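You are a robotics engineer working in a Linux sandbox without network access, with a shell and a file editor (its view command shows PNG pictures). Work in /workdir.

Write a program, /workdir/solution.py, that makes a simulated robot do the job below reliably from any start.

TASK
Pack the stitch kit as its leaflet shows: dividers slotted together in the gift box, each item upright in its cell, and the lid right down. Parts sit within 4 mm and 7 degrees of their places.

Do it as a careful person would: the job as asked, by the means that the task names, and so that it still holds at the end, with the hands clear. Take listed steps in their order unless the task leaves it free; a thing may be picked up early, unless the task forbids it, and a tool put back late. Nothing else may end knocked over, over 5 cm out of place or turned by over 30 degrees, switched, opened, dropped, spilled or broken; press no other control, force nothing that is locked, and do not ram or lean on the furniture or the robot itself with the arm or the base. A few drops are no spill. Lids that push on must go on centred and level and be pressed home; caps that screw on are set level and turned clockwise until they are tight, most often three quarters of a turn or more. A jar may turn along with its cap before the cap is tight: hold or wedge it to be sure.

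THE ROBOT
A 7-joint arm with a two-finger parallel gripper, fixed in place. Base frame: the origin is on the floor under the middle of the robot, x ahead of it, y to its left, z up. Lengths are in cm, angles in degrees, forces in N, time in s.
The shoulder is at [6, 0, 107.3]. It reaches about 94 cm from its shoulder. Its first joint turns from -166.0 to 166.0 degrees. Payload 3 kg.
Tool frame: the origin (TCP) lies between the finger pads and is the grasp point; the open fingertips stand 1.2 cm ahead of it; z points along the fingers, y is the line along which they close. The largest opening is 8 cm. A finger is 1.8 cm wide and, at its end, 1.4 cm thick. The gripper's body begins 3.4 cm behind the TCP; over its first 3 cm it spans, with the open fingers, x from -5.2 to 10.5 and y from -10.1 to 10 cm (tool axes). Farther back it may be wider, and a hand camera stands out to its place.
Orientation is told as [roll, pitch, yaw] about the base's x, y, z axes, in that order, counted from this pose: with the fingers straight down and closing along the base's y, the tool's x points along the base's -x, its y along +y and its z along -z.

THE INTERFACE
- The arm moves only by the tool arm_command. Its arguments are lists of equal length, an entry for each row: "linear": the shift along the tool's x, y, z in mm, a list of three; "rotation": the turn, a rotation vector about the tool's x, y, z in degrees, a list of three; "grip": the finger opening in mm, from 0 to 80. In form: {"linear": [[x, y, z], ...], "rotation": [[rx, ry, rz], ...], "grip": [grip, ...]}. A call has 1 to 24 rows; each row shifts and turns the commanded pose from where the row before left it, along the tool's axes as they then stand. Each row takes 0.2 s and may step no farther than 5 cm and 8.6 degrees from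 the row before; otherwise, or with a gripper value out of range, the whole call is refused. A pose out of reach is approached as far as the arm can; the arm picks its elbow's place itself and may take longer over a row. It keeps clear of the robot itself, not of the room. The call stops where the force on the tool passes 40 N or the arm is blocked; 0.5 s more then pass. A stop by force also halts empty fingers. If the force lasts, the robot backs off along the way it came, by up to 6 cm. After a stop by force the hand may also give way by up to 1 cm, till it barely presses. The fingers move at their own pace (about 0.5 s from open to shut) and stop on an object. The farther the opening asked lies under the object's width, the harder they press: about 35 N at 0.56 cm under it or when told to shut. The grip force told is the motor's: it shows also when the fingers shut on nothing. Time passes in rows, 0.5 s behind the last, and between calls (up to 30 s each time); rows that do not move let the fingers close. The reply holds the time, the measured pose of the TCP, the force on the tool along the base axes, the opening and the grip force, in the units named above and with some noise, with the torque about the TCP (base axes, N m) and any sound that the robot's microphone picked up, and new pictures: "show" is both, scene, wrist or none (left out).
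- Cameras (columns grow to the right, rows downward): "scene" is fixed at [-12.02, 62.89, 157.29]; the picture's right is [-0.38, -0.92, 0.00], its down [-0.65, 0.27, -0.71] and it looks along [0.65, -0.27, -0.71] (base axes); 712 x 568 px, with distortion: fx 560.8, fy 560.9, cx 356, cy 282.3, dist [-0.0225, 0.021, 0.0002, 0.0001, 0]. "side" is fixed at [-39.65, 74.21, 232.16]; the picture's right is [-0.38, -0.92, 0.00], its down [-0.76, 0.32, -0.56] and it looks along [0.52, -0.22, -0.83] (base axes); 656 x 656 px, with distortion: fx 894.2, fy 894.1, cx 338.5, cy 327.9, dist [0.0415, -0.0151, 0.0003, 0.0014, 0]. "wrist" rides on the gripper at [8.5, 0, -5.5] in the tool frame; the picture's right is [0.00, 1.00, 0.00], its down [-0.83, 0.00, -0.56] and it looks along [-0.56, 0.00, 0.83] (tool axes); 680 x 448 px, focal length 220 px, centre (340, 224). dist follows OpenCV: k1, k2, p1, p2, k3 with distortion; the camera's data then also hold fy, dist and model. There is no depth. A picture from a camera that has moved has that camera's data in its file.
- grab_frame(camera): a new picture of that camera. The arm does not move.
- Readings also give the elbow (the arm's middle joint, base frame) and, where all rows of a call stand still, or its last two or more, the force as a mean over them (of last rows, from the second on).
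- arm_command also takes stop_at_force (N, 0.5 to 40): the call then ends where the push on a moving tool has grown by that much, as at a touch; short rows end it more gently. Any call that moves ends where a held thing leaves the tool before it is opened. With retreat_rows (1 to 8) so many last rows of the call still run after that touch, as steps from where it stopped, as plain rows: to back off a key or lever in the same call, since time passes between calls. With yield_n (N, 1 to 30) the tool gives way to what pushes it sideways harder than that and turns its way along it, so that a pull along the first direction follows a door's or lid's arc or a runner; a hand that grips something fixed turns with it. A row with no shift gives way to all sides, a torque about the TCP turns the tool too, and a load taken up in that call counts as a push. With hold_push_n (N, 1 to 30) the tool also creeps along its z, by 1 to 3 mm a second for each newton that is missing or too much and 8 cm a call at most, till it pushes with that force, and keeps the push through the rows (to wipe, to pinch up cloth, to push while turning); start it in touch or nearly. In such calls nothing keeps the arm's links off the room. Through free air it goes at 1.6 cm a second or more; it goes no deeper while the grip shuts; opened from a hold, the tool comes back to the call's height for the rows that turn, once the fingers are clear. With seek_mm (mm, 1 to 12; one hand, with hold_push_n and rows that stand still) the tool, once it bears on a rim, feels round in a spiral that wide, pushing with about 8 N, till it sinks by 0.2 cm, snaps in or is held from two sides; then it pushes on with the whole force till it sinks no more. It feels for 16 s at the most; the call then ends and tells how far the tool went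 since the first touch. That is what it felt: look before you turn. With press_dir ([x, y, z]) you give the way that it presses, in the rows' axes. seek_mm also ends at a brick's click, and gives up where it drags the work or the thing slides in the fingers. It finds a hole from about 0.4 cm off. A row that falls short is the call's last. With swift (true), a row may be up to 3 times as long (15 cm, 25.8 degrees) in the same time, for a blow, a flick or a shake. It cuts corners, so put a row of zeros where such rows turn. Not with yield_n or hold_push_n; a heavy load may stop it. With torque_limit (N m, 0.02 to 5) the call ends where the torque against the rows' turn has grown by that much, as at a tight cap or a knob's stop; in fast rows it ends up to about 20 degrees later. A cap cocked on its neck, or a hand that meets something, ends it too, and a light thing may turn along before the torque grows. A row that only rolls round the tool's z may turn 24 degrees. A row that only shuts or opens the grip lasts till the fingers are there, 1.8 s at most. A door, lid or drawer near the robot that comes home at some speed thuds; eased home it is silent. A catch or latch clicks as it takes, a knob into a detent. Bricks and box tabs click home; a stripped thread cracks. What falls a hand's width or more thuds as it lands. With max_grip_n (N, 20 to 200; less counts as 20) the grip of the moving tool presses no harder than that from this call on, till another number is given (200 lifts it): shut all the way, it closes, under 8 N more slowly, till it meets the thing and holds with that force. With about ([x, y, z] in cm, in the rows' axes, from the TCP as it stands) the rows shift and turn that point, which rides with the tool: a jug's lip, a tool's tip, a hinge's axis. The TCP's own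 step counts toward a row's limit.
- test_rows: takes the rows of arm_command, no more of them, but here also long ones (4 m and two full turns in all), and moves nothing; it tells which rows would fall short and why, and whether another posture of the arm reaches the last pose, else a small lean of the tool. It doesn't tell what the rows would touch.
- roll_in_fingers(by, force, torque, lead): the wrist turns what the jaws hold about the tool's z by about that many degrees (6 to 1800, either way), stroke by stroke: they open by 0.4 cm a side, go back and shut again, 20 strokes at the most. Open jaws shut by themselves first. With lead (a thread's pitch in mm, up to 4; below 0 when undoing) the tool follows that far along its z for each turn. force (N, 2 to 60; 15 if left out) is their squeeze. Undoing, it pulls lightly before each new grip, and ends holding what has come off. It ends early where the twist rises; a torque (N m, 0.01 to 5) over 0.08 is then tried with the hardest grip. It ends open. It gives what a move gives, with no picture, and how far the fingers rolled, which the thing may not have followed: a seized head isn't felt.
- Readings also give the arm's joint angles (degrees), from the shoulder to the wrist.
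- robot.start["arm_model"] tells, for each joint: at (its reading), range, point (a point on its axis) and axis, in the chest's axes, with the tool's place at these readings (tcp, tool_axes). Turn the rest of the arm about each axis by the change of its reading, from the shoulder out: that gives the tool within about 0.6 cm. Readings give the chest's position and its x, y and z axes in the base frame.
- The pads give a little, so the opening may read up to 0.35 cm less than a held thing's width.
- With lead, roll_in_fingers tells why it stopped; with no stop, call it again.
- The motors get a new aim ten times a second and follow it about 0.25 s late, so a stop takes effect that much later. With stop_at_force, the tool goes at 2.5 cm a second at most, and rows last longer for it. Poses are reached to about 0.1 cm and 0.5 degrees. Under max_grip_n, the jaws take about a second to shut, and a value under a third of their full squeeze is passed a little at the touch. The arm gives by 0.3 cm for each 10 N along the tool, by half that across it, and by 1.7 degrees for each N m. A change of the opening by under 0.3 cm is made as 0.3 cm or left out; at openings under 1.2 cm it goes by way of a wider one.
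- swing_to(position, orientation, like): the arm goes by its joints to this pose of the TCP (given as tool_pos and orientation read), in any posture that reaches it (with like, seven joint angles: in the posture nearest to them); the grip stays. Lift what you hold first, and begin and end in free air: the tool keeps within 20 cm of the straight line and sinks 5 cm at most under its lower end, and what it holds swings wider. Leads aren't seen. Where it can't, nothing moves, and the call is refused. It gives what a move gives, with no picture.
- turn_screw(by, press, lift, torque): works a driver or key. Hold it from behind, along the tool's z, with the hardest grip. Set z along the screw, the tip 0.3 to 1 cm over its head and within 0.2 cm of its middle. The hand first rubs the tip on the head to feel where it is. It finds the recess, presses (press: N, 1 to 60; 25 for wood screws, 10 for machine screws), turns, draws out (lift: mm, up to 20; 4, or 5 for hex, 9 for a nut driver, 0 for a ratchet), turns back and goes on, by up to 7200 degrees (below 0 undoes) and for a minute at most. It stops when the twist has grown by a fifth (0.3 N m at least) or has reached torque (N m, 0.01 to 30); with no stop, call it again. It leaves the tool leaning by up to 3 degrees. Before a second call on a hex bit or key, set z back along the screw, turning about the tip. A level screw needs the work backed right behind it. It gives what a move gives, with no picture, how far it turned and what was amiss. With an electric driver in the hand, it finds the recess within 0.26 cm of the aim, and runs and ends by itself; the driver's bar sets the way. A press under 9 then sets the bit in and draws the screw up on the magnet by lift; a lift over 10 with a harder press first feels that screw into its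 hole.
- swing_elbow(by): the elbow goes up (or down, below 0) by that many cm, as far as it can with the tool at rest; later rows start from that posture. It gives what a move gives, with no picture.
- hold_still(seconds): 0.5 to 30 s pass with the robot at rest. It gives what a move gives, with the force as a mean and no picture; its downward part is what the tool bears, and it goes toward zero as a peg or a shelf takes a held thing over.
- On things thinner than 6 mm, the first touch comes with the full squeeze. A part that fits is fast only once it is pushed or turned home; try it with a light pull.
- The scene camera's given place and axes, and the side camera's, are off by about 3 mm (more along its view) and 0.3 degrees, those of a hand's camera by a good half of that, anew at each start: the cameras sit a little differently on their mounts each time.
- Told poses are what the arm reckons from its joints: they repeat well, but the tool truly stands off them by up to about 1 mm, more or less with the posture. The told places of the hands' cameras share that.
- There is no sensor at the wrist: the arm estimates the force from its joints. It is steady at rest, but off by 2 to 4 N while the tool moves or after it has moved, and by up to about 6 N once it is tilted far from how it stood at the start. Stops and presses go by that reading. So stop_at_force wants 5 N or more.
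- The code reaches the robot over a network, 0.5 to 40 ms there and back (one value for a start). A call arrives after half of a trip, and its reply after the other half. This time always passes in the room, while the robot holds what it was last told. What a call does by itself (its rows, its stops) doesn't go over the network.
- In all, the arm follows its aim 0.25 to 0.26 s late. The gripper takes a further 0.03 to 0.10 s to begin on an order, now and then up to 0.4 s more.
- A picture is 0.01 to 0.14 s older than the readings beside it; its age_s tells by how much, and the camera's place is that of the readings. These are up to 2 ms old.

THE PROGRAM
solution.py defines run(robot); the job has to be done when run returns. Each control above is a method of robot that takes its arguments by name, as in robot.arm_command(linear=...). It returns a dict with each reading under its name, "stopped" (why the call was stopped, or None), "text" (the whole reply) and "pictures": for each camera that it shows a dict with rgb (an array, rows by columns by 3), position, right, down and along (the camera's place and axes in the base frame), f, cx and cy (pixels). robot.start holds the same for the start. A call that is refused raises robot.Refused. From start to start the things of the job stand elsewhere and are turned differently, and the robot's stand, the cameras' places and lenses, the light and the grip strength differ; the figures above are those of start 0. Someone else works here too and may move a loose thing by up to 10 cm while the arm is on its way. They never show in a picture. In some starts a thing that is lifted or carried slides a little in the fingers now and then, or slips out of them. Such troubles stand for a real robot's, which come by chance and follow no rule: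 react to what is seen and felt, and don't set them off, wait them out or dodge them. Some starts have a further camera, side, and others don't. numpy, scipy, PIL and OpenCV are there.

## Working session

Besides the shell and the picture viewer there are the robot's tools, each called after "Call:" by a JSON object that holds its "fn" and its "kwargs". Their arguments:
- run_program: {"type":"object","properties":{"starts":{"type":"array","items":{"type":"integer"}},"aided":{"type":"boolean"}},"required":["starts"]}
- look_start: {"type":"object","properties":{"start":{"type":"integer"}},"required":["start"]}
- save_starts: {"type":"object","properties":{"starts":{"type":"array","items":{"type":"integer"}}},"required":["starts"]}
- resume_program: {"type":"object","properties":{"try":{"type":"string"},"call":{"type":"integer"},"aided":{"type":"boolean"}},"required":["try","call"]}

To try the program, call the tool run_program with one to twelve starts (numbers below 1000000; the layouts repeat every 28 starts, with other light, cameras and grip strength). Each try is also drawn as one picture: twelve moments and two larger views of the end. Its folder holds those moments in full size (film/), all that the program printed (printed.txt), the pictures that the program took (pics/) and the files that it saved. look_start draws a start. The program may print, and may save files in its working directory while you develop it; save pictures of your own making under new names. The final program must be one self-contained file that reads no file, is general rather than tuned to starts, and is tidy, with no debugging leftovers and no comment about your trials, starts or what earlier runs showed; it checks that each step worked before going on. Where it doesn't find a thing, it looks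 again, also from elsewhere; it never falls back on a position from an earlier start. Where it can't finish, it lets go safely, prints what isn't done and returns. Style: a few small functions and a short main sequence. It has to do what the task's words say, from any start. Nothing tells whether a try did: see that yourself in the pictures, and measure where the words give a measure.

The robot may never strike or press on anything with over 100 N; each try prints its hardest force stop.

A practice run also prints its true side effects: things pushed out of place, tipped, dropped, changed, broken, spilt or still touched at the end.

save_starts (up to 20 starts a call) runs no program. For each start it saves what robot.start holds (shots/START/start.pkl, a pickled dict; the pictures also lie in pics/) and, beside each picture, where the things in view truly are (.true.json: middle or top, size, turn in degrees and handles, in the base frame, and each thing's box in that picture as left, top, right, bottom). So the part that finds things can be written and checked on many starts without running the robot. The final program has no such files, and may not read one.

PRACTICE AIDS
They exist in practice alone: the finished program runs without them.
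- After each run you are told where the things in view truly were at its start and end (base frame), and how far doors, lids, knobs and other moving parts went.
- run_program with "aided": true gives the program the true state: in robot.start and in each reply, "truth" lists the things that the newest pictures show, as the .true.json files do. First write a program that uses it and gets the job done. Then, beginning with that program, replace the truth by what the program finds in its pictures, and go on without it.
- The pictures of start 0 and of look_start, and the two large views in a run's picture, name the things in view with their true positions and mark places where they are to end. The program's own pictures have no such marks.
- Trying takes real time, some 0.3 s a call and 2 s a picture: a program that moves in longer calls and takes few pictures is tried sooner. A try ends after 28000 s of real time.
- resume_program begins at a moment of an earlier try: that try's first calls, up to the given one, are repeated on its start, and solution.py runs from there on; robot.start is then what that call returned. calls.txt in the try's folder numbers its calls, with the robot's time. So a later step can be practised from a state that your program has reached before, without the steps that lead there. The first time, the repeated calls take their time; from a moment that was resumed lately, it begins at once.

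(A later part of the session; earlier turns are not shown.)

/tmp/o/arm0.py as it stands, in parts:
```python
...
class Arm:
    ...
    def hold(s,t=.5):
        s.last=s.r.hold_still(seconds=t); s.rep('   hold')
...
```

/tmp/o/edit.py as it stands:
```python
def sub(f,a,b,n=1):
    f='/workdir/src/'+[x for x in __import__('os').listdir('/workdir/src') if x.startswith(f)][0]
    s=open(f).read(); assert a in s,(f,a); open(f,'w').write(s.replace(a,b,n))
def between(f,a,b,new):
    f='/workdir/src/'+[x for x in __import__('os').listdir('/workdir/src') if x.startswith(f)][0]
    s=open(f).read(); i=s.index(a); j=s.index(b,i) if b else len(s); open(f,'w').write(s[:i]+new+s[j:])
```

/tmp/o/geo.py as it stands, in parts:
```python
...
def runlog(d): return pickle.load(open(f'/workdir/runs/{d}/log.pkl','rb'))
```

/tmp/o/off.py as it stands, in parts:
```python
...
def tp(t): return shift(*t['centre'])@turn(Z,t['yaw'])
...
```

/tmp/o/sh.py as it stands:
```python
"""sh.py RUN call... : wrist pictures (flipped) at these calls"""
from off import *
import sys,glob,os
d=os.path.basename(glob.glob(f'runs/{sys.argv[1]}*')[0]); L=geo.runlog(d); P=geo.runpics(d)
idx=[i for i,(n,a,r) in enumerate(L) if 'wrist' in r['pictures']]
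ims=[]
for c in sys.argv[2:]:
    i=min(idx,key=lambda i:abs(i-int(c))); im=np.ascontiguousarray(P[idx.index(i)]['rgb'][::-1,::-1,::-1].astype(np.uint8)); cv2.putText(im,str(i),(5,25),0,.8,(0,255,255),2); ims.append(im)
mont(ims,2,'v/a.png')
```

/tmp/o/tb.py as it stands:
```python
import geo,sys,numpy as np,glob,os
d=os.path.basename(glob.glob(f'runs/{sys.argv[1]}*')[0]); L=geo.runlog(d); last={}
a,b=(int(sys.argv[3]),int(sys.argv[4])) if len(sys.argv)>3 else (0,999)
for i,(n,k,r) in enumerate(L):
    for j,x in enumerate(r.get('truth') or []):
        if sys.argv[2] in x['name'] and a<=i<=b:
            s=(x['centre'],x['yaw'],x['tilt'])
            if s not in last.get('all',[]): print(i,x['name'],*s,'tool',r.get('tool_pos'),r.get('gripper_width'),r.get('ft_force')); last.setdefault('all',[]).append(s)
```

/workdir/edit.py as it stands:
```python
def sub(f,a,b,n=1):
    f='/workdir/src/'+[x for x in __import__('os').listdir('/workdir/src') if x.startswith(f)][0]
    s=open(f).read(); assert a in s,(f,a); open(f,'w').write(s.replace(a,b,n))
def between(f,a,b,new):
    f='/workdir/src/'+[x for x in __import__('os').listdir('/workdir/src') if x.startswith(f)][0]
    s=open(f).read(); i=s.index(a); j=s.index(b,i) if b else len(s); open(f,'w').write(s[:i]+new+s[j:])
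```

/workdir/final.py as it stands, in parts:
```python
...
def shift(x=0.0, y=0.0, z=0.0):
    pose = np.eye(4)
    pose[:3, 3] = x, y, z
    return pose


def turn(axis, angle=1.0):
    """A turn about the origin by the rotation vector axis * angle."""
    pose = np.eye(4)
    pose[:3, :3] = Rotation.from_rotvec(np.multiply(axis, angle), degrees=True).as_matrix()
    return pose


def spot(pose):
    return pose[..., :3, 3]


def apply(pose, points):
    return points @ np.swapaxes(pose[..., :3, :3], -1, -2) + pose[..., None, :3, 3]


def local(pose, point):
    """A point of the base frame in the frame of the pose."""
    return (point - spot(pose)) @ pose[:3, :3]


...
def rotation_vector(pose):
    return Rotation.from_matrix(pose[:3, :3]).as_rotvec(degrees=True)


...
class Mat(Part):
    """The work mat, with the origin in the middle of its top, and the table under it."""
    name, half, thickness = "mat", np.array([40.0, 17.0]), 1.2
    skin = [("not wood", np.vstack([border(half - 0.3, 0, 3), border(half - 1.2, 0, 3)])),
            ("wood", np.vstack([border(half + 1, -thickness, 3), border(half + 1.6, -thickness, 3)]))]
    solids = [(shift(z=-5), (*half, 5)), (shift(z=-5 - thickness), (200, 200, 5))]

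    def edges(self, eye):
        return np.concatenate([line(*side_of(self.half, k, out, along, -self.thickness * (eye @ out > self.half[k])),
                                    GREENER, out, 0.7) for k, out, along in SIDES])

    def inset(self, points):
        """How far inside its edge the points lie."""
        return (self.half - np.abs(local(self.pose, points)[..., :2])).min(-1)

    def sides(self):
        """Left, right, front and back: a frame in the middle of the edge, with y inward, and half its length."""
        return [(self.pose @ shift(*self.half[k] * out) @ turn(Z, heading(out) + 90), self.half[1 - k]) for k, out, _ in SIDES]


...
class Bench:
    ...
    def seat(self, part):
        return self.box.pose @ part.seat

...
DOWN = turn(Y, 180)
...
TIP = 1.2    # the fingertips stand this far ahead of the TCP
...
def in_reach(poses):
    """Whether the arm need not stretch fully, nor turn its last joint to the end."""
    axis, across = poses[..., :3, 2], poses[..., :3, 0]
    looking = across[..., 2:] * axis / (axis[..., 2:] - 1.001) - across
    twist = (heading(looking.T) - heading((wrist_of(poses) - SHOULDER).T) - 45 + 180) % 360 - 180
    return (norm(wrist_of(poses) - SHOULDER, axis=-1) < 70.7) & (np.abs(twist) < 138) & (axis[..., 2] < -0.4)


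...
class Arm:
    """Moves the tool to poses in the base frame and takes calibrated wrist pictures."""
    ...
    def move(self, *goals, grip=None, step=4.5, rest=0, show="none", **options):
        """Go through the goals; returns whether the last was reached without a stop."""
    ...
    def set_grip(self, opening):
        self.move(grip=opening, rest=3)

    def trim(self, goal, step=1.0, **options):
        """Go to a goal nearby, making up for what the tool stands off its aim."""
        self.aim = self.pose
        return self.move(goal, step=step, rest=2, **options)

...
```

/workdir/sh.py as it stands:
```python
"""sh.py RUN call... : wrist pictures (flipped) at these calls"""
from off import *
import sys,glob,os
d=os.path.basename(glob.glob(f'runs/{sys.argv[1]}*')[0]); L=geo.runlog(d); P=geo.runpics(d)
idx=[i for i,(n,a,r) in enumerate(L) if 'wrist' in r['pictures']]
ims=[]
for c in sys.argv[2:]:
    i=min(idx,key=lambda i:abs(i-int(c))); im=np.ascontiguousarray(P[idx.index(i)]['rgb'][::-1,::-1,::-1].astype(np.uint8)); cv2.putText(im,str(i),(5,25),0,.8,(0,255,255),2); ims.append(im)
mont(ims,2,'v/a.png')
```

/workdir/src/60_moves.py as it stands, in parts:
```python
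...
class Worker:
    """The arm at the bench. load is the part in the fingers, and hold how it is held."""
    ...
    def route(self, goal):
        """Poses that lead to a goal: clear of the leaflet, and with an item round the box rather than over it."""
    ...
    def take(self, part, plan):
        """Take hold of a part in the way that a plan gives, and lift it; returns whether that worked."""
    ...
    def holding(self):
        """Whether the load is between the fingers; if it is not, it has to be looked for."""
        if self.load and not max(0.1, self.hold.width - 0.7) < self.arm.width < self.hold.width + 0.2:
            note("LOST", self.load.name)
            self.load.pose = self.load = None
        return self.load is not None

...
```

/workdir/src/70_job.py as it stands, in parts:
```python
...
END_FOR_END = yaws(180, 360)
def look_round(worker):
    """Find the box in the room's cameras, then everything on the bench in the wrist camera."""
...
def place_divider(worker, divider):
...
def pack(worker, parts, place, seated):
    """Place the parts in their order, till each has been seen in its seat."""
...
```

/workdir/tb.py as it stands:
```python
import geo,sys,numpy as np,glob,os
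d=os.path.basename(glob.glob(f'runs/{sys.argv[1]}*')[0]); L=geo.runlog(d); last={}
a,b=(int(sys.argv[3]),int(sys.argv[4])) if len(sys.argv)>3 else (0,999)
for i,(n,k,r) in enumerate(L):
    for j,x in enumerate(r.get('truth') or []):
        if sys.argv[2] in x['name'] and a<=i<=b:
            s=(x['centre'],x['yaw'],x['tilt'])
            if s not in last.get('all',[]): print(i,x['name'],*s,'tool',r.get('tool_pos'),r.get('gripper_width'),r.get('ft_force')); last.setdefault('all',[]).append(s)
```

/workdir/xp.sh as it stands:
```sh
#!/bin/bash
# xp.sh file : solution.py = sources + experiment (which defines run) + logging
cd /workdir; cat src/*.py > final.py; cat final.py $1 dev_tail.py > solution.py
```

Call:
{"fn": "resume_program", "kwargs": {"try": "010_start4", "call": 76, "aided": true}}

```text
start 4: the program ran to its end; ended at 315 s after 33 calls; force stops 0; side effects: none; picture: runs/017_start4/film.png
truly, at the start (base frame, cm): teal gift box middle [63.3, 27.9, 77.2], turned -45.0 degrees; long divider middle [53.7, 18.4, 76.4], turned -45.0 degrees; short divider middle [69.3, 9.2, 76.4], turned 45.0 degrees; short divider middle [73.0, 5.5, 76.4], turned 45.0 degrees; short divider middle [76.7, 1.8, 76.4], turned 45.0 degrees; short divider middle [80.3, -1.9, 76.4], turned 45.0 degrees; red thread spool middle [56.9, 60.3, 75.4], turned -43.0 degrees; yellow thread spool middle [40.2, 55.6, 76.8], turned -72.0 degrees; green thread spool middle [58.8, 48.8, 76.8], turned 157.0 degrees; blue thread spool middle [68.4, 13.3, 76.8], turned 147.0 degrees; purple thread spool middle [26.9, 45.4, 76.8], turned -139.0 degrees; black thread spool middle [43.4, 51.5, 76.8], turned -7.0 degrees; pink bead pot middle [48.4, 55.4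, 76.7], turned -14.0 degrees; brass thimble middle [46.6, 32.4, 76.0], turned -32.0 degrees; orange tape measure middle [41.5, 40.5, 75.7], turned -160.0 degrees; silver pin tin middle [32.7, 46.7, 75.7], turned -172.0 degrees
truly, at the end (base frame, cm): teal gift box middle [63.5, 27.7, 77.2], turned -45.0 degrees; long divider middle [63.6, 27.7, 76.8], turned -45.0 degrees; short divider middle [62.0, 29.2, 76.8], turned 45.0 degrees; short divider middle [65.1, 26.2, 76.8], turned 45.0 degrees; short divider middle [58.9, 32.2, 76.8], turned 45.0 degrees; short divider middle [68.2, 23.2, 76.8], turned 45.0 degrees; red thread spool middle [56.9, 60.3, 75.4], turned -43.0 degrees; yellow thread spool middle [40.2, 55.6, 76.8], turned -72.0 degrees; green thread spool middle [58.8, 48.8, 76.8], turned 157.0 degrees; blue thread spool middle [68.4, 13.4, 76.8], turned 147.0 degrees; purple thread spool middle [26.9, 45.4, 76.8], turned -139.0 degrees; black thread spool middle [43.4, 51.5, 76.8], turned -7.0 degrees; pink bead pot middle [48.4, 55.4, 76.7], turned -14.0 degrees; brass thimble middle [46.6, 32.4, 76.0], turned -32.0 degrees; orange tape measure middle [41.5, 40.5, 75.7], turned -160.0 degrees; silver pin tin middle [32.7, 46.7, 75.7], turned -172.0 degrees
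dividers ok
```

```bash
cd /workdir && export OMP_NUM_THREADS=1 OPENBLAS_NUM_THREADS=1; cat /tmp/bash_jobs.1000/5a1a4f73e04a/stdout; cut -c1-250 runs/017_start4/notes.txt | grep -v "gift box\|spool\|then" | sed -n '14,52p' | sed 's/stopped in row.*F=/F=/'; python tb.py 017_start4 short 18 40 | cut -c1-130
```

```text
008_start1 65s box [ 0.1divider MISSING; short 0.52 e0.2; short 0.53 e0.2; short 0.33 e1.9 t93/0; purple 0.49 e0.3; green spool MISSING; red spool MISSING; tape 0.66 e0.2 t26/26
008_start16 141s box [ 05 e0.0; long divider MISSING; short 0.49 e0.2; short 0.44 e0.1; short 0.44 e0.2; short 0.46 e0.2; red spool MISSING; pin 0.40 e48.0 t36/0; tape measure MISSING; black 0.29 e48.8 t90/0
008_start19 111s box [ 0ivider MISSING; short 0.46 e0.2; short 0.50 e0.2; short 0.48 e0.1; green spool MISSING; pin 0.33 e58.4 t32/0; white 0.38 e0.0
008_start5 94s box [ 0.0ider MISSING; short 0.41 e1.3 t78/0; green spool MISSING; red spool MISSING; pin 0.61 e38.9 t90/0; tape 0.74 e0.4; thimble 0.61 e22.5 t94/96; black 0.30 e30.6 t42/0
009_start2 57s box [-0.03 e0.1
009_start3 48s box [ 0.0
010_start4 41s box [ 0.140 e1.3 t90/0; red 0.70 e0.3 t90/90; white 0.67 e0.0 t30/
010_start5 52s box [-0.00.54 e0.1 t94/96
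010_start7 63s box [ 0.03 e0.0 t28/26; white 0.65 e0.0 t27/
010_start8 42s box [ 0.1.71 e0.2 t90/90; bead 0.75 e0.5 t90/90
011_start2 69s box [-0.04 e0.1
011_start3 64s box [-0. 4 e0.0
011_start4 50s box [ 0.1e0.3 t90/90; white 0.67 e0.0 t29/
011_start5 58s box [-0.05 e0.1; thimble 0.58 e0.1 t94/96
012_start0 69s box [ 0.02 e0.1
012_start1 35s box [ 0.18 e0.2 t30/26
012_start12 91s box [ 0.53 e0.1
012_start4 40s box [ 0.1 e0.3 t90/90; white 0.65 e0.0 t29/
012_start6 111s box [0.0.1 t30/29; white 0.69 e0.0 t31/
012_start8 56s box [0.15e0.2 t90/90; bead 0.74 e0.1 t90/90
[11] found short divider 0.32 [-3.   -5.13 -2.7 ] 0.00
[12] inspect long divider 0.46 [-0.1  -0.07  0.01  1.53 -0.67 -0.05]
[13] inspect short divider 0.67 [ 0.02  0.01  0.02  0.06 -0.05 -0.18]
[14] inspect short divider 0.68 [ 0.04  0.    0.02  0.1  -0.02  0.02]
[15] inspect short divider 0.67 [ 0.01 -0.02  0.02  0.06 -0.03 -0.11]
[16] follow short divider 0.20 [ 0.01  0.49  0.    0.    0.   -0.  ]
[18] follow short divider 0.12 [-0.48  0.97  0.73 -6.98 -0.82  7.31]
[20] take short divider -0.02 [ -2.6   0.    1.3   0.   -0.  180. ] [  69.83   25.07   78.11   71.42 -165.22   -0.  ]
[21] closed 0.24
[23] held short divider 0.27 0.57 [ 0.12 -0.03 -0.01 -0.   -0.23  0.06] 
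[25] held short divider 0.27 0.48 [ 0.02 -0.01  0.02  0.    0.11  0.07] 
[25] follow long divider 0.49 [ 0.01 -0.08 -0.    1.86 -0.69  0.03]
[30] slot 0.07 0.01 [-0.1  -0.01 -0.07  0.4   0.02 -0.18]
[33] inspect short divider 0.68 [ 0.12 -0.03  0.03  0.19 -0.07 -0.28]
18 short divider [62.0, 29.2, 76.8] 45.0 0 tool [72.48, 28.6, 85.54] 7.94 [-0.2, -0.1, -0.6]
18 short divider [65.0, 26.1, 76.8] 45.0 0 tool [72.48, 28.6, 85.54] 7.94 [-0.2, -0.1, -0.6]
18 short divider [58.9, 32.2, 76.8] 45.0 0 tool [72.48, 28.6, 85.54] 7.94 [-0.2, -0.1, -0.6]
18 short divider [68.0, 23.1, 76.8] 47.0 2 tool [72.48, 28.6, 85.54] 7.94 [-0.2, -0.1, -0.6]
21 short divider [65.0, 26.2, 76.8] 45.0 1 tool [69.83, 25.07, 78.1] 0.24 [-0.1, -2.0, -0.6]
21 short divider [68.0, 23.1, 76.8] 47.0 0 tool [69.83, 25.07, 78.1] 0.24 [-0.1, -2.0, -0.6]
22 short divider [68.0, 23.1, 80.3] 47.0 0 tool [69.8, 25.04, 81.63] 0.24 [0.8, -1.2, 0.1]
23 short divider [68.0, 23.1, 82.2] 67.0 0 tool [69.01, 25.56, 83.56] 0.24 [-0.6, -0.9, -0.4]
24 short divider [68.1, 23.1, 80.5] 67.0 0 tool [69.11, 25.55, 81.8] 0.24 [-0.2, -0.3, -0.4]
25 short divider [68.1, 23.1, 80.2] 45.0 0 tool [69.97, 24.94, 81.57] 0.24 [-1.1, -0.7, -0.1]
26 short divider [65.0, 26.2, 76.8] 45.0 0 tool [70.07, 24.99, 81.27] 0.24 [-0.1, 0.0, -0.5]
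26 short divider [68.2, 23.1, 80.0] 45.0 0 tool [70.07, 24.99, 81.27] 0.24 [-0.1, 0.0, -0.5]
27 short divider [68.1, 23.1, 79.1] 44.0 0 tool [70.02, 24.95, 80.44] 0.24 [-0.1, -0.5, -0.1]
28 short divider [68.1, 23.2, 78.6] 45.0 0 tool [69.98, 25.08, 79.93] 0.24 [-0.9, -0.2, -0.3]
29 short divider [68.1, 23.1, 77.8] 45.0 0 tool [70.02, 24.96, 79.12] 0.24 [-0.7, -0.5, 0.2]
30 short divider [65.1, 26.2, 76.8] 45.0 0 tool [70.09, 25.08, 78.11] 0.24 [-1.8, -1.0, 5.3]
30 short divider [68.2, 23.2, 76.8] 45.0 0 tool [70.09, 25.08, 78.11] 0.24 [-1.8, -1.0, 5.3]
```

```bash
cd /workdir && export OMP_NUM_THREADS=1 OPENBLAS_NUM_THREADS=1; cat > t20.py <<'E'
"""tracking error: measured minus commanded"""
from off import *
import glob,os
def tool(r):
    p=shift(*r['tool_pos']); p[:3,:3]=Rotation.from_euler("xyz",r["orientation"],degrees=True).as_matrix()@DOWN[:3,:3]; return p
P={}
for d in sorted(sum([[os.path.basename(x) for x in glob.glob(f'runs/{a}*')] for a in sys.argv[1:]],[])):
    L=geo.runlog(d); prev=None; kind0=None; seq=[]
    for i in range(1,len(L)):
        n,k,r=L[i]
        if n!='arm_command': continue
        j=i-1
        while 'tool_pos' not in L[j][2]: j-=1
        a=tool(L[j][2]); b=tool(r); M=np.eye(4)
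        for l,ro in zip(k['linear'],k['rotation']): M=M@shift(*np.array(l)/10)@turn(ro)
        if r['stopped'] or 'hold_push_n' in k or len(k['linear'])==24: kind0=None; seq=[]; continue
        step=spot(a@M-a); de=spot(b-a@M)
        kind='still' if norm(step)<.01 else 'down' if step[2]<-.15 and norm(step[:2])<.4 and norm(rotation_vector(M))<3 else 'up' if step[2]>.5 and norm(step[:2])<.4 else 'lat'
        if kind=='still': continue
        if kind=='down' and kind0 and norm(step)<5.5:
            P.setdefault((kind0,'short' if norm(step)<1.2 else 'long'),[]).append(np.r_[de,rotation_vector(inv(a@M)@b)])
        kind0=kind
for k,v in P.items(): print(k,len(v),'change of error mean',np.mean(v,0),'sd',np.std(v,0))
E
python t20.py 011 012 017; python - <<'E'
import geo,numpy as np
np.set_printoptions(precision=2,suppress=True)
L=geo.runlog('017_start4')
for i in range(23,31): print(i,len(L[i][1]['linear']),np.sum(L[i][1]['linear'],0)/10,np.sum(L[i][1]['rotation'],0),L[i][2]['tool_pos'],L[i][2]['orientation'],L[i][2]['joint angles'])
E
```

```text
('lat', 'long') 295 change of error mean [ 0.01  0.   -0.    0.01 -0.01 -0.01] sd [0.04 0.04 0.05 0.14 0.14 0.19]
('down', 'long') 156 change of error mean [ 0.    0.    0.03 -0.    0.01 -0.02] sd [0.04 0.05 0.08 0.15 0.15 0.18]
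('lat', 'short') 50 change of error mean [-0.01  0.    0.01  0.02 -0.01  0.12] sd [0.03 0.03 0.04 0.16 0.17 0.18]
('up', 'long') 1 change of error mean [-0.01  0.03 -0.05  0.   -0.   -0.  ] sd [0. 0. 0. 0. 0. 0.]
('down', 'short') 5 change of error mean [-0.   -0.01 -0.01 -0.02 -0.04  0.07] sd [0.03 0.05 0.06 0.11 0.06 0.27]
23 7 [ 0.12  0.87 -1.88] [ -0.03  -0.2  -20.24] [69.01, 25.56, 83.56] [-0.2, -0.3, 67.0] [25.9, 40.0, -4.4, 96.4, 4.2, 43.5, -47.5]
24 7 [-0.05 -0.09  1.68] [-0.28 -0.21 -0.01] [69.11, 25.55, 81.8] [-0.2, -0.3, 67.0] [25.7, 42.0, -4.1, 95.8, 4.2, 42.0, -47.5]
25 6 [ 0.08 -1.03  0.25] [ 0.16  0.   22.  ] [69.97, 24.94, 81.57] [0.0, -0.6, 45.2] [28.1, 43.3, -7.8, 94.3, 8.2, 42.5, -28.8]
26 3 [-0.05 -0.03  0.32] [-0.12  0.26  0.48] [70.07, 24.99, 81.27] [0.2, -0.1, 44.7] [28.1, 44.0, -7.9, 93.4, 8.3, 43.1, -28.3]
27 4 [0.02 0.06 0.73] [ 0.2  -0.22 -0.02] [70.02, 24.95, 80.44] [0.1, -0.4, 44.3] [28.1, 44.7, -7.8, 93.5, 8.5, 42.0, -28.1]
28 4 [-0.04  0.06  0.6 ] [ 0.1   0.08 -0.42] [69.98, 25.08, 79.93] [0.1, -0.4, 44.8] [28.0, 45.2, -7.6, 93.4, 8.4, 41.5, -28.4]
29 4 [ 0.03 -0.07  0.79] [0.1  0.08 0.08] [70.02, 24.96, 79.12] [0.1, -0.4, 44.8] [27.8, 46.2, -7.4, 93.1, 8.5, 40.9, -28.6]
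30 6 [-0.03  0.05  1.28] [0.1  0.08 0.08] [70.09, 25.08, 78.11] [-0.4, -0.3, 44.9] [28.0, 47.5, -7.5, 92.5, 8.2, 40.1, -28.2]
```

```bash
cd /workdir && export OMP_NUM_THREADS=1 OPENBLAS_NUM_THREADS=1; python - <<'E'
from edit import *
sub('50','''        """Go to a goal nearby, making up for what the tool stands off its aim."""
        self.aim = self.pose
''','''        """Go to a goal nearby, making up for half of what the tool stands off its aim; the rest is passing friction."""
        off = inv(self.aim) @ self.pose
        self.aim = self.aim @ shift(*spot(off) / 2) @ turn(rotation_vector(off), 0.5)
''')
E
cat > x_flat.py <<'E'

def run(robot):
    worker = Worker(robot); bench = worker.bench; arm = worker.arm
    look_round(worker)
    done = []
    def place(worker, d):
        if d not in done and d in bench.dividers[:2]:
            done.append(d); worker.take(d, divider_plan)
            at = bench.seat(d) if d is bench.dividers[0] else bench.box.pose @ shift(-16, 0, -3) @ turn(Z, 60)
            seats = at @ END_FOR_END @ shift(z=3.5) @ turn(X, 14) @ worker.hold.grip
            arm.move(*worker.route(seats[in_reach(seats)][0]), rest=2); arm.set_grip(2.5); worker.holding()
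            arm.move(shift(z=3) @ arm.aim)
        else: place_divider(worker, d)
    try: pack(worker, bench.dividers[:3], place, divider_seated); print("dividers ok")
    except Unfinished as t: print(t)
E
./xp.sh x_flat.py
```

```text
(no output)
```

Call:
{"fn": "run_program", "kwargs": {"starts": [19], "aided": true}}

```text
start 19: the program ran to its end; ended at 1140 s after 399 calls; force stops 14, the hardest at 48 N; side effects: none; picture: runs/018_start19/film.png
truly, at the start (base frame, cm): teal gift box middle [49.2, 35.0, 77.2], turned -45.0 degrees; long divider middle [39.6, 25.4, 76.4], turned -45.0 degrees; short divider middle [55.2, 16.3, 76.4], turned 45.0 degrees; short divider middle [58.8, 12.6, 76.4], turned 45.0 degrees; short divider middle [62.5, 8.9, 76.4], turned 45.0 degrees; short divider middle [66.2, 5.2, 76.4], turned 45.0 degrees; red thread spool middle [36.4, 56.5, 76.8], turned 180.0 degrees; yellow thread spool middle [25.0, 35.8, 76.8], turned 134.0 degrees; green thread spool middle [13.6, 55.0, 76.8], turned -45.0 degrees; blue thread spool middle [31.7, 39.7, 76.8], turned 164.0 degrees; purple thread spool middle [38.6, 50.8, 76.8], turned 164.0 degrees; black thread spool middle [26.7, 44.7, 76.8], turned 42.0 degrees; pink bead pot middle [41.4, 29.7, 76.7], turned -137.0 degrees; brass thimble middle [29.5, 57.9, 76.0], turned 56.0 degrees; orange tape measure middle [39.3, 64.6, 75.7], turned 134.0 degrees; silver pin tin middle [12.6, 46.1, 75.7], turned 135.0 degrees
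truly, at the end (base frame, cm): teal gift box middle [45.4, 30.9, 77.2], turned -45.0 degrees; long divider middle [36.6, 22.6, 75.0], turned -45.0 degrees; short divider middle [55.2, 16.3, 76.4], turned 45.0 degrees; short divider middle [58.8, 12.6, 76.4], turned 45.0 degrees; short divider middle [62.5, 8.9, 76.4], turned 45.0 degrees; short divider middle [66.2, 5.2, 76.4], turned 45.0 degrees; red thread spool middle [36.4, 56.5, 76.8], turned 180.0 degrees; yellow thread spool middle [25.0, 35.8, 76.8], turned 134.0 degrees; green thread spool middle [13.6, 55.0, 76.8], turned -45.0 degrees; blue thread spool middle [31.7, 39.7, 76.8], turned 164.0 degrees; purple thread spool middle [38.6, 50.8, 76.8], turned 164.0 degrees; black thread spool middle [26.7, 44.7, 76.8], turned 42.0 degrees; pink bead pot middle [37.1, 27.0, 76.7], turned -140.0 degrees; brass thimble middle [29.5, 57.9, 76.0], turned 56.0 degrees; orange tape measure middle [39.3, 64.6, 75.7], turned 134.0 degrees; silver pin tin middle [12.6, 46.1, 75.7], turned 135.0 degrees
the long divider does not go in
```

```bash
cd /workdir && export OMP_NUM_THREADS=1 OPENBLAS_NUM_THREADS=1; cut -c1-250 runs/018_start19/notes.txt | grep -v "gift box\|spool\|then" | sed -n '12,46p' | sed 's/stopped in row.*F=/F=/'; python tb.py 018_start19 long 10 62 | cut -c1-130;  python tb.py 018_start19 box | cut -c1-130|head
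```

```text
[9] found bead pot 0.72 [-1.71 -9.19 -2.77] 0.00
[9] found white tin 0.75 [-41.02   2.04  -4.26] 25.16
[9] found pin tin 0.71 [-33.73 -17.97  -3.79] 0.00
[10] follow long divider 0.54 [-0.05 -0.05 -0.   -0.   -0.    0.05]
[12] take long divider -0.03 [ 0.   0.   1.3  0.  -0.   0. ] [ 39.63  25.39  77.71  68.91 166.29   0.  ]
[13] closed 0.25
[16] LOST long divider
[23] found long divider 0.67 [-0.02 -1.25 -4.11] 90.00
[24] inspect long divider 0.45 [ -0.04  -1.35  -1.35   0.07 127.25 127.25]
[25] follow long divider 0.52 [-0.    0.01  0.01 -0.    0.04 -0.  ]
[31] found long divider 0.69 [-0.07 -1.28 -4.01] 90.00
[32] follow long divider 0.69 [0.04 0.05 0.06 0.   0.16 0.  ]
[38] found long divider 0.68 [-0.05 -1.26 -4.06] 90.00
[39] follow long divider 0.67 [ 0.06  0.03  0.08 -0.    0.25  0.  ]
[45] found long divider 0.68 [-0.   -1.25 -4.14] 90.00
[46] follow long divider 0.66 [ 0.22 -0.    0.12 -0.    0.18  0.  ]
[48] STOP F=[0.9, -1.7, -0.2] z=[48.09, 34.04, 76.5]
[48] take long divider 0.04 [ 0.   -1.05  0.   90.   -0.   -0.  ] [ 48.12  34.08  76.46 166.3  -68.89   0.  ]
[49] closed 2.91
[51] held long divider 0.27 0.33 [-0.01 -0.15 -0.   -0.    0.09 -0.21] 
[53] STOP F=[-1.1, -3.4, -0.3] z=[36.56, 22.29, 76.11]
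[53] put down long divider 0.08 0 [  36.53   22.22   75.09  -41.78 -100.83  100.83]
[56] follow long divider 0.76 [-0.1   0.02 -0.05 -0.   -0.02  0.  ]
[61] closed 0.00
[61] LOST long divider
[65] follow long divider 0.23 [ 0.35  0.06 -0.16 -0.   -0.25  0.15]
[67] follow long divider 0.40 [-0.01 -0.04  0.04  0.   -0.02  0.  ]
[69] take long divider 0.10 [ 0.   -1.05  0.   90.   -0.   -0.  ] [ 36.88  22.47  76.22  68.35 166.52   0.  ]
[70] closed 2.91
[73] held long divider 0.27 0.32 [-0.22 -0.02  0.    0.   -0.09 -0.24] 
[75] STOP F=[-1.0, -3.8, 0.5] z=[36.43, 22.39, 76.24]
[75] put down long divider 0.02 0 [  36.53   22.22   75.09  -41.78 -100.83  100.83]
[78] follow long divider 0.42 [ 0.12 -0.04 -0.02  0.   -0.01 -0.  ]
[79] STOP F=[1.8, -0.8, 1.6] z=[38.58, 24.42, 80.76]
[80] STOP F=[1.1, -0.4, -0.2] z=[38.59, 24.4, 79.45]
10 long divider [39.6, 25.4, 76.4] -45.0 0 tool [39.72, 25.36, 83.76] 8.0 [1.9, -0.9, 0.0]
13 long divider [39.6, 25.5, 76.4] -45.0 0 tool [39.63, 25.41, 77.68] 0.25 [0.3, -1.3, -2.4]
14 long divider [39.6, 25.4, 79.9] -45.0 0 tool [39.62, 25.39, 81.16] 0.25 [1.6, -1.4, -1.5]
15 long divider [49.2, 35.0, 80.3] -45.0 14 tool [48.96, 34.74, 81.54] 0.25 [0.3, -1.7, 0.5]
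16 long divider [48.2, 34.0, 75.4] -45.0 90 tool [48.96, 34.74, 81.54] 2.45 [0.3, -1.6, 0.6]
48 long divider [47.9, 33.8, 75.4] -45.0 90 tool [48.09, 34.04, 76.5] 3.81 [0.9, -1.7, -0.2]
49 long divider [48.2, 34.0, 75.5] -45.0 90 tool [48.09, 34.04, 76.5] 2.91 [1.8, -1.8, -0.4]
50 long divider [48.1, 34.0, 79.0] -45.0 90 tool [48.02, 34.04, 79.99] 2.91 [0.0, -1.4, -1.7]
51 long divider [36.6, 22.2, 78.3] -45.0 90 tool [36.55, 22.26, 79.24] 2.91 [0.4, -0.4, -0.3]
52 long divider [36.6, 22.2, 76.4] -45.0 90 tool [36.51, 22.25, 77.37] 2.91 [1.9, -1.4, -0.6]
53 long divider [36.6, 22.3, 75.1] -45.0 90 tool [36.56, 22.29, 76.11] 2.91 [-1.1, -3.4, -0.3]
54 long divider [36.6, 22.3, 75.0] -45.0 90 tool [36.56, 22.29, 76.11] 4.09 [-1.2, -3.5, -0.6]
59 long divider [36.9, 22.5, 75.0] -45.0 90 tool [37.43, 22.95, 77.99] 2.2 [0.6, -1.7, -1.3]
0 teal gift box [49.2, 35.0, 77.2] -45.0 0 tool [31.05, 36.12, 112.84] 8.0 [0.0, 0.0, 0.0]
48 teal gift box [48.8, 34.7, 77.2] -45.0 0 tool [48.09, 34.04, 76.5] 3.81 [0.9, -1.7, -0.2]
79 teal gift box [48.8, 34.6, 77.2] -45.0 0 tool [38.58, 24.42, 80.76] 2.17 [1.8, -0.8, 1.6]
80 teal gift box [48.7, 34.6, 77.2] -45.0 0 tool [38.59, 24.4, 79.45] 2.17 [1.1, -0.4, -0.2]
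81 teal gift box [48.6, 34.5, 77.2] -45.0 0 tool [38.64, 24.45, 79.1] 2.17 [2.5, 0.9, -1.1]
82 teal gift box [46.2, 32.1, 80.7] -45.0 48 tool [36.49, 22.33, 78.73] 1.27 [3.2, 2.6, 23.3]
83 teal gift box [46.2, 32.0, 80.6] -45.0 48 tool [36.5, 22.31, 78.75] 0.0 [2.1, 4.6, 22.4]
85 teal gift box [46.8, 33.3, 78.6] -40.0 15 tool [37.11, 22.95, 80.53] 1.08 [2.9, -2.1, 1.2]
86 teal gift box [46.7, 33.3, 77.2] -40.0 0 tool [40.27, 26.5, 84.9] 8.0 [-0.2, -1.7, -1.1]
122 teal gift box [46.7, 33.1, 77.2] -40.0 0 tool [38.54, 24.37, 79.14] 1.77 [0.5, -0.8, 0.3]
```

```bash
cd /workdir && export OMP_NUM_THREADS=1 OPENBLAS_NUM_THREADS=1; grep "^\[9\] box" runs/018_start19/notes.txt; python - <<'E'
from off import *
L=geo.runlog('018_start19')
def tool(r):
    p=shift(*r['tool_pos']); p[:3,:3]=Rotation.from_euler("xyz",r["orientation"],degrees=True).as_matrix()@DOWN[:3,:3]; return p
F=shift(36.6,22.3,74.9)@turn(Z,-45)
for i in range(56,62):
    r=L[i][2]; T=inv(F)@tool(r); w=r['gripper_width']; tips=apply(T,np.array([[0,w/2,1.2],[0,-w/2,1.2]]))
    print(i,len(L[i][1]['linear']),spot(T),T[:3,2],w,tips[:,1:].ravel(),r['ft_force'],r['joint angles'])
E
python sh.py 018_start19 56 65
```

```text
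[9] box [ 49.26  34.91  79.54  -0.    -0.   -44.96] mat [-0.02 -1.48 -4.6   0.   -0.   -0.06] [40. 17.] leaflet [-5.86 19.96 -5.8   0.   -0.   -1.09] [1.   1.04 1.17]
56 15 [-0.33  6.53  8.76] [-0. -0. -1.] 8.0 [6.52 7.57 6.53 7.55] [-0.7, -1.2, -1.7] [63.8, 11.1, -24.0, 148.1, 12.1, 22.2, -16.1]
57 20 [ 0.11 -2.95  4.14] [-0.    0.5  -0.87] 2.2 [-1.4   3.65 -3.3   2.55] [0.6, -4.3, -2.5] [51.8, 12.1, -13.4, 154.4, 160.4, 17.0, -75.5]
58 9 [ 0.06 -1.42  1.42] [-0.    0.49 -0.87] 2.14 [ 0.1   0.9  -1.76 -0.15] [-2.6, -4.6, 8.8] [54.1, 19.3, -14.6, 150.4, 160.4, 19.8, -73.4]
59 19 [0.13 1.05 3.09] [-0.    0.5  -0.87] 2.2 [2.6  2.6  0.69 1.5 ] [0.6, -1.7, -1.3] [53.8, 18.0, -13.7, 147.2, 158.4, 15.8, -70.9]
60 2 [0.14 0.57 2.77] [ 0.    0.5  -0.87] 1.3 [1.73 2.06 0.6  1.41] [1.4, -2.2, -1.0] [54.2, 18.2, -14.2, 147.9, 159.5, 16.6, -71.6]
61 3 [0.14 0.57 2.77] [ 0.    0.5  -0.87] 0.0 [1.17 1.73 1.17 1.73] [1.5, -2.1, -1.0] [54.2, 18.2, -14.1, 147.9, 159.5, 16.6, -71.6]
```

View /workdir/v/a.png

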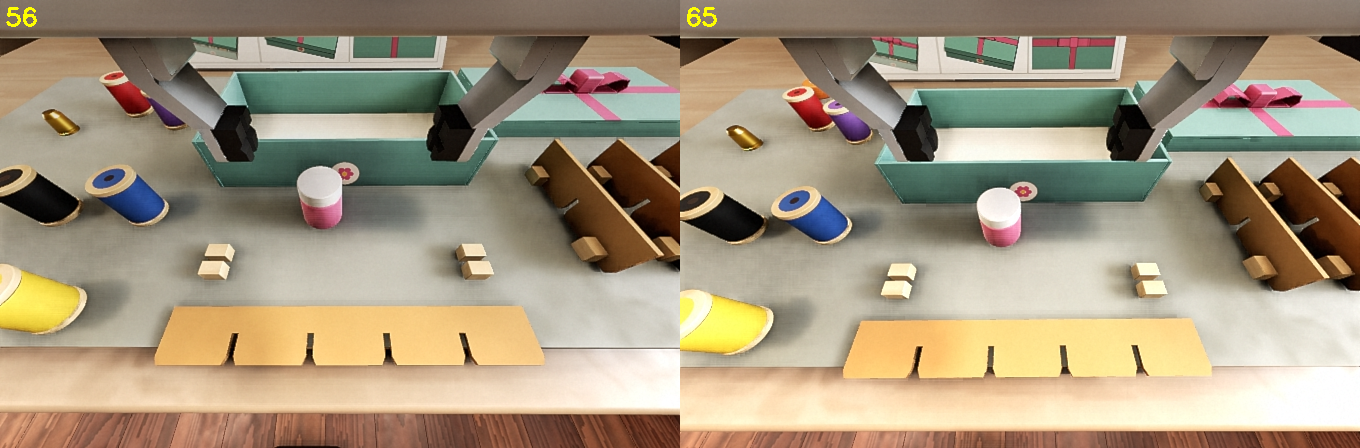

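```bash
cd /workdir && export OMP_NUM_THREADS=1 OPENBLAS_NUM_THREADS=1; python - <<'E'
from off import *
import json
for s in range(28):
    T={}
    for cam in ('scene','side','wrist'):
        try: t=json.load(open(f'shots/{s}/pics/000_{cam}.true.json'))
        except Exception: continue
        t=t if isinstance(t,list) else t['things']
        for x in t: T[x['name'],tuple(x['centre'])]=x
    T=list(T.values()); B=tp([x for x in T if 'box' in x['name']][0])
    for x in T:
        l=local(B,np.array(x['centre']))
        if x['tilt']>2 or abs(l[0])>39.5 or abs(l[1]+1.5)>16.5: print(s,x['name'],l[:2]+[0,1.5],x['centre'][2],x['tilt'],x.get('size'))
E
```

```text
0 brass thimble [-23.48 -16.74] 76.0 0 [1.9, 1.9, 2.2]
1 red thread spool [-39.67   1.15] 76.8 0 [2.8, 2.8, 3.8]
1 orange tape measure [ -9.05 -17.87] 75.4 26 [3.5, 3.5, 1.7]
2 orange tape measure [-29.84 -17.59] 75.7 0 [3.5, 3.5, 1.7]
4 red thread spool [-27.44  19.88] 75.4 90 [2.8, 2.8, 3.8]
5 green thread spool [-37.34 -16.74] 76.8 0 [2.8, 2.8, 3.8]
5 purple thread spool [-14.42 -16.6 ] 76.8 0 [2.8, 2.8, 3.8]
5 brass thimble [ -9.12 -19.78] 74.8 96 [1.9, 1.9, 2.2]
6 silver pin tin [-36.42 -17.66] 75.5 29 [3.3, 3.3, 1.7]
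7 orange tape measure [-21.78 -17.87] 75.4 26 [3.5, 3.5, 1.7]
8 purple thread spool [-43.13 -11.23] 75.4 90 [2.8, 2.8, 3.8]
8 pink bead pot [-28.14  20.73] 75.5 90 [3.0, 3.0, 3.7]
9 red thread spool [-39.53  -8.61] 76.8 0 [2.8, 2.8, 3.8]
9 green thread spool [ -6.51 -16.88] 76.8 0 [2.8, 2.8, 3.8]
9 silver pin tin [-38.54 -17.66] 75.5 30 [3.3, 3.3, 1.7]
10 yellow thread spool [-39.6    0.51] 76.8 0 [2.8, 2.8, 3.8]
10 pink bead pot [ -5.44 -16.67] 76.7 0 [3.0, 3.0, 3.7]
10 silver pin tin [-31.25  17.62] 75.5 31 [3.3, 3.3, 1.7]
11 brass thimble [ -8.7  -16.67] 76.0 0 [1.9, 1.9, 2.2]
13 purple thread spool [-39.81 -15.54] 76.8 0 [2.8, 2.8, 3.8]
13 brass thimble [-14.5 -17.1] 76.0 0 [1.9, 1.9, 2.2]
14 yellow thread spool [-43.27 -12.36] 75.4 90 [2.8, 2.8, 3.8]
14 silver pin tin [-27.86  16.91] 75.7 0 [3.3, 3.3, 1.7]
15 orange tape measure [-24.25 -18.09] 75.4 23 [3.5, 3.5, 1.7]
16 silver pin tin [-39.88  -8.54] 75.7 0 [3.3, 3.3, 1.7]
18 red thread spool [-29.7   20.45] 75.4 90 [2.8, 2.8, 3.8]
19 silver pin tin [-33.73 -16.53] 75.7 0 [3.3, 3.3, 1.7]
21 red thread spool [ -3.96 -16.88] 76.8 0 [2.8, 2.8, 3.8]
21 silver pin tin [-41.08   3.83] 75.4 23 [3.3, 3.3, 1.7]
23 green thread spool [-25.03  16.77] 76.8 0 [2.8, 2.8, 3.8]
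25 yellow thread spool [-43.13   1.92] 75.4 90 [2.8, 2.8, 3.8]
26 green thread spool [-15.56 -16.6 ] 76.8 0 [2.8, 2.8, 3.8]
26 blue thread spool [-42.99  -3.87] 75.4 90 [2.8, 2.8, 3.8]
26 pink bead pot [-43.35   6.1 ] 75.5 90 [3.0, 3.0, 3.7]
27 red thread spool [-28.5   19.67] 75.4 90 [2.8, 2.8, 3.8]
27 silver pin tin [ -3.96 -17.73] 75.5 28 [3.3, 3.3, 1.7]
```

```bash
cd /workdir && export OMP_NUM_THREADS=1 OPENBLAS_NUM_THREADS=1; python - <<'E'
from edit import *
sub('20','np.array([40.0, 17.0]), 1.2','np.array([40.0, 17.0]), 0.9')
E
cat > x_tip.py <<'E'

def run(robot):
    arm=Arm(robot)
    def div():
        arm.move(rest=1,show='wrist'); t=[x for x in arm.reply['truth'] if 'long' in x['name']]
        return (t[0]['centre'],t[0]['tilt']) if t else None
    c=np.array([36.6,22.3,74.9])
    for roll,depth in ((20,0.45),(15,0.55)):
        frame=shift(*c)@turn(Z,-45)@shift(0,1.5,0)
        def hand(raised,depth,gap):
            edge=spot(frame@turn(X,90-raised)@shift(z=3))
            return shift(*edge)@turn(Z,-45)@turn(X,roll)@shift(0,gap,TIP-depth)@turn(Z,180)@DOWN
        arm.move(shift(z=6)@hand(0,-3,.8),hand(0,-3,.8),grip=2.2,rest=2)
        arm.trim(hand(0,0,.8),.5); arm.trim(hand(0,depth,.8),.3); print(roll,spot(inv(hand(0,depth,.8))@arm.pose),arm.reply['ft_force'],div())
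        arm.move(hand(0,depth,1.15),step=.2); print(' contact',div())
        for a in (4,8,14,25,40):
            arm.move(hand(a,depth,1.15),step=.15); d=div(); print('  ',a,d)
        if d[1]<80: break
        c=np.array([*d[0][:2],74.9]); arm.move(shift(z=3)@arm.aim)
E
./xp.sh x_tip.py
```

```text
(no output)
```

Call:
{"fn": "resume_program", "kwargs": {"try": "018_start19", "call": 56, "aided": true}}

```text
start 19: the program ran to its end; ended at 268 s after 34 calls; force stops 0; side effects: none; picture: runs/019_start19/film.png
truly, at the start (base frame, cm): teal gift box middle [49.2, 35.0, 77.2], turned -45.0 degrees; long divider middle [39.6, 25.4, 76.4], turned -45.0 degrees; short divider middle [55.2, 16.3, 76.4], turned 45.0 degrees; short divider middle [58.8, 12.6, 76.4], turned 45.0 degrees; short divider middle [62.5, 8.9, 76.4], turned 45.0 degrees; short divider middle [66.2, 5.2, 76.4], turned 45.0 degrees; red thread spool middle [36.4, 56.5, 76.8], turned 180.0 degrees; yellow thread spool middle [25.0, 35.8, 76.8], turned 134.0 degrees; green thread spool middle [13.6, 55.0, 76.8], turned -45.0 degrees; blue thread spool middle [31.7, 39.7, 76.8], turned 164.0 degrees; purple thread spool middle [38.6, 50.8, 76.8], turned 164.0 degrees; black thread spool middle [26.7, 44.7, 76.8], turned 42.0 degrees; pink bead pot middle [41.4, 29.7, 76.7], turned -137.0 degrees; brass thimble middle [29.5, 57.9, 76.0], turned 56.0 degrees; orange tape measure middle [39.3, 64.6, 75.7], turned 134.0 degrees; silver pin tin middle [12.6, 46.1, 75.7], turned 135.0 degrees
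truly, at the end (base frame, cm): teal gift box middle [48.8, 34.7, 77.2], turned -45.0 degrees; long divider middle [37.1, 22.8, 75.0], turned -45.0 degrees; short divider middle [55.2, 16.3, 76.4], turned 45.0 degrees; short divider middle [58.8, 12.6, 76.4], turned 45.0 degrees; short divider middle [62.5, 8.9, 76.4], turned 45.0 degrees; short divider middle [66.2, 5.2, 76.4], turned 45.0 degrees; red thread spool middle [36.4, 56.5, 76.8], turned 180.0 degrees; yellow thread spool middle [25.0, 35.8, 76.8], turned 134.0 degrees; green thread spool middle [13.6, 55.0, 76.8], turned -45.0 degrees; blue thread spool middle [31.7, 39.7, 76.8], turned 164.0 degrees; purple thread spool middle [38.6, 50.8, 76.8], turned 164.0 degrees; black thread spool middle [26.7, 44.7, 76.8], turned 42.0 degrees; pink bead pot middle [41.4, 29.7, 76.7], turned -137.0 degrees; brass thimble middle [29.5, 57.9, 76.0], turned 56.0 degrees; orange tape measure middle [39.3, 64.6, 75.7], turned 134.0 degrees; silver pin tin middle [12.6, 46.1, 75.7], turned 135.0 degrees
20 [ 0.07071068  0.01093345 -0.13339881] [0.6, -3.6, 2.8] ([36.6, 22.3, 75.0], 90)
 contact ([36.7, 22.3, 75.0], 90)
   4 ([36.7, 22.4, 75.0], 90)
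   8 ([36.8, 22.4, 75.0], 90)
   14 ([36.8, 22.5, 75.0], 90)
   25 ([36.8, 22.5, 75.0], 90)
   40 ([36.8, 22.5, 75.0], 90)
15 [ 0.00707107 -0.05437219 -0.32199203] [0.4, -3.0, 7.5] ([36.9, 22.5, 75.0], 90)
 contact ([37.0, 22.7, 75.0], 90)
   4 ([37.1, 22.8, 75.0], 90)
   8 ([37.1, 22.8, 75.0], 90)
   14 ([37.1, 22.8, 75.0], 90)
   25 ([37.1, 22.8, 75.0], 90)
   40 ([37.1, 22.8, 75.0], 90)
```

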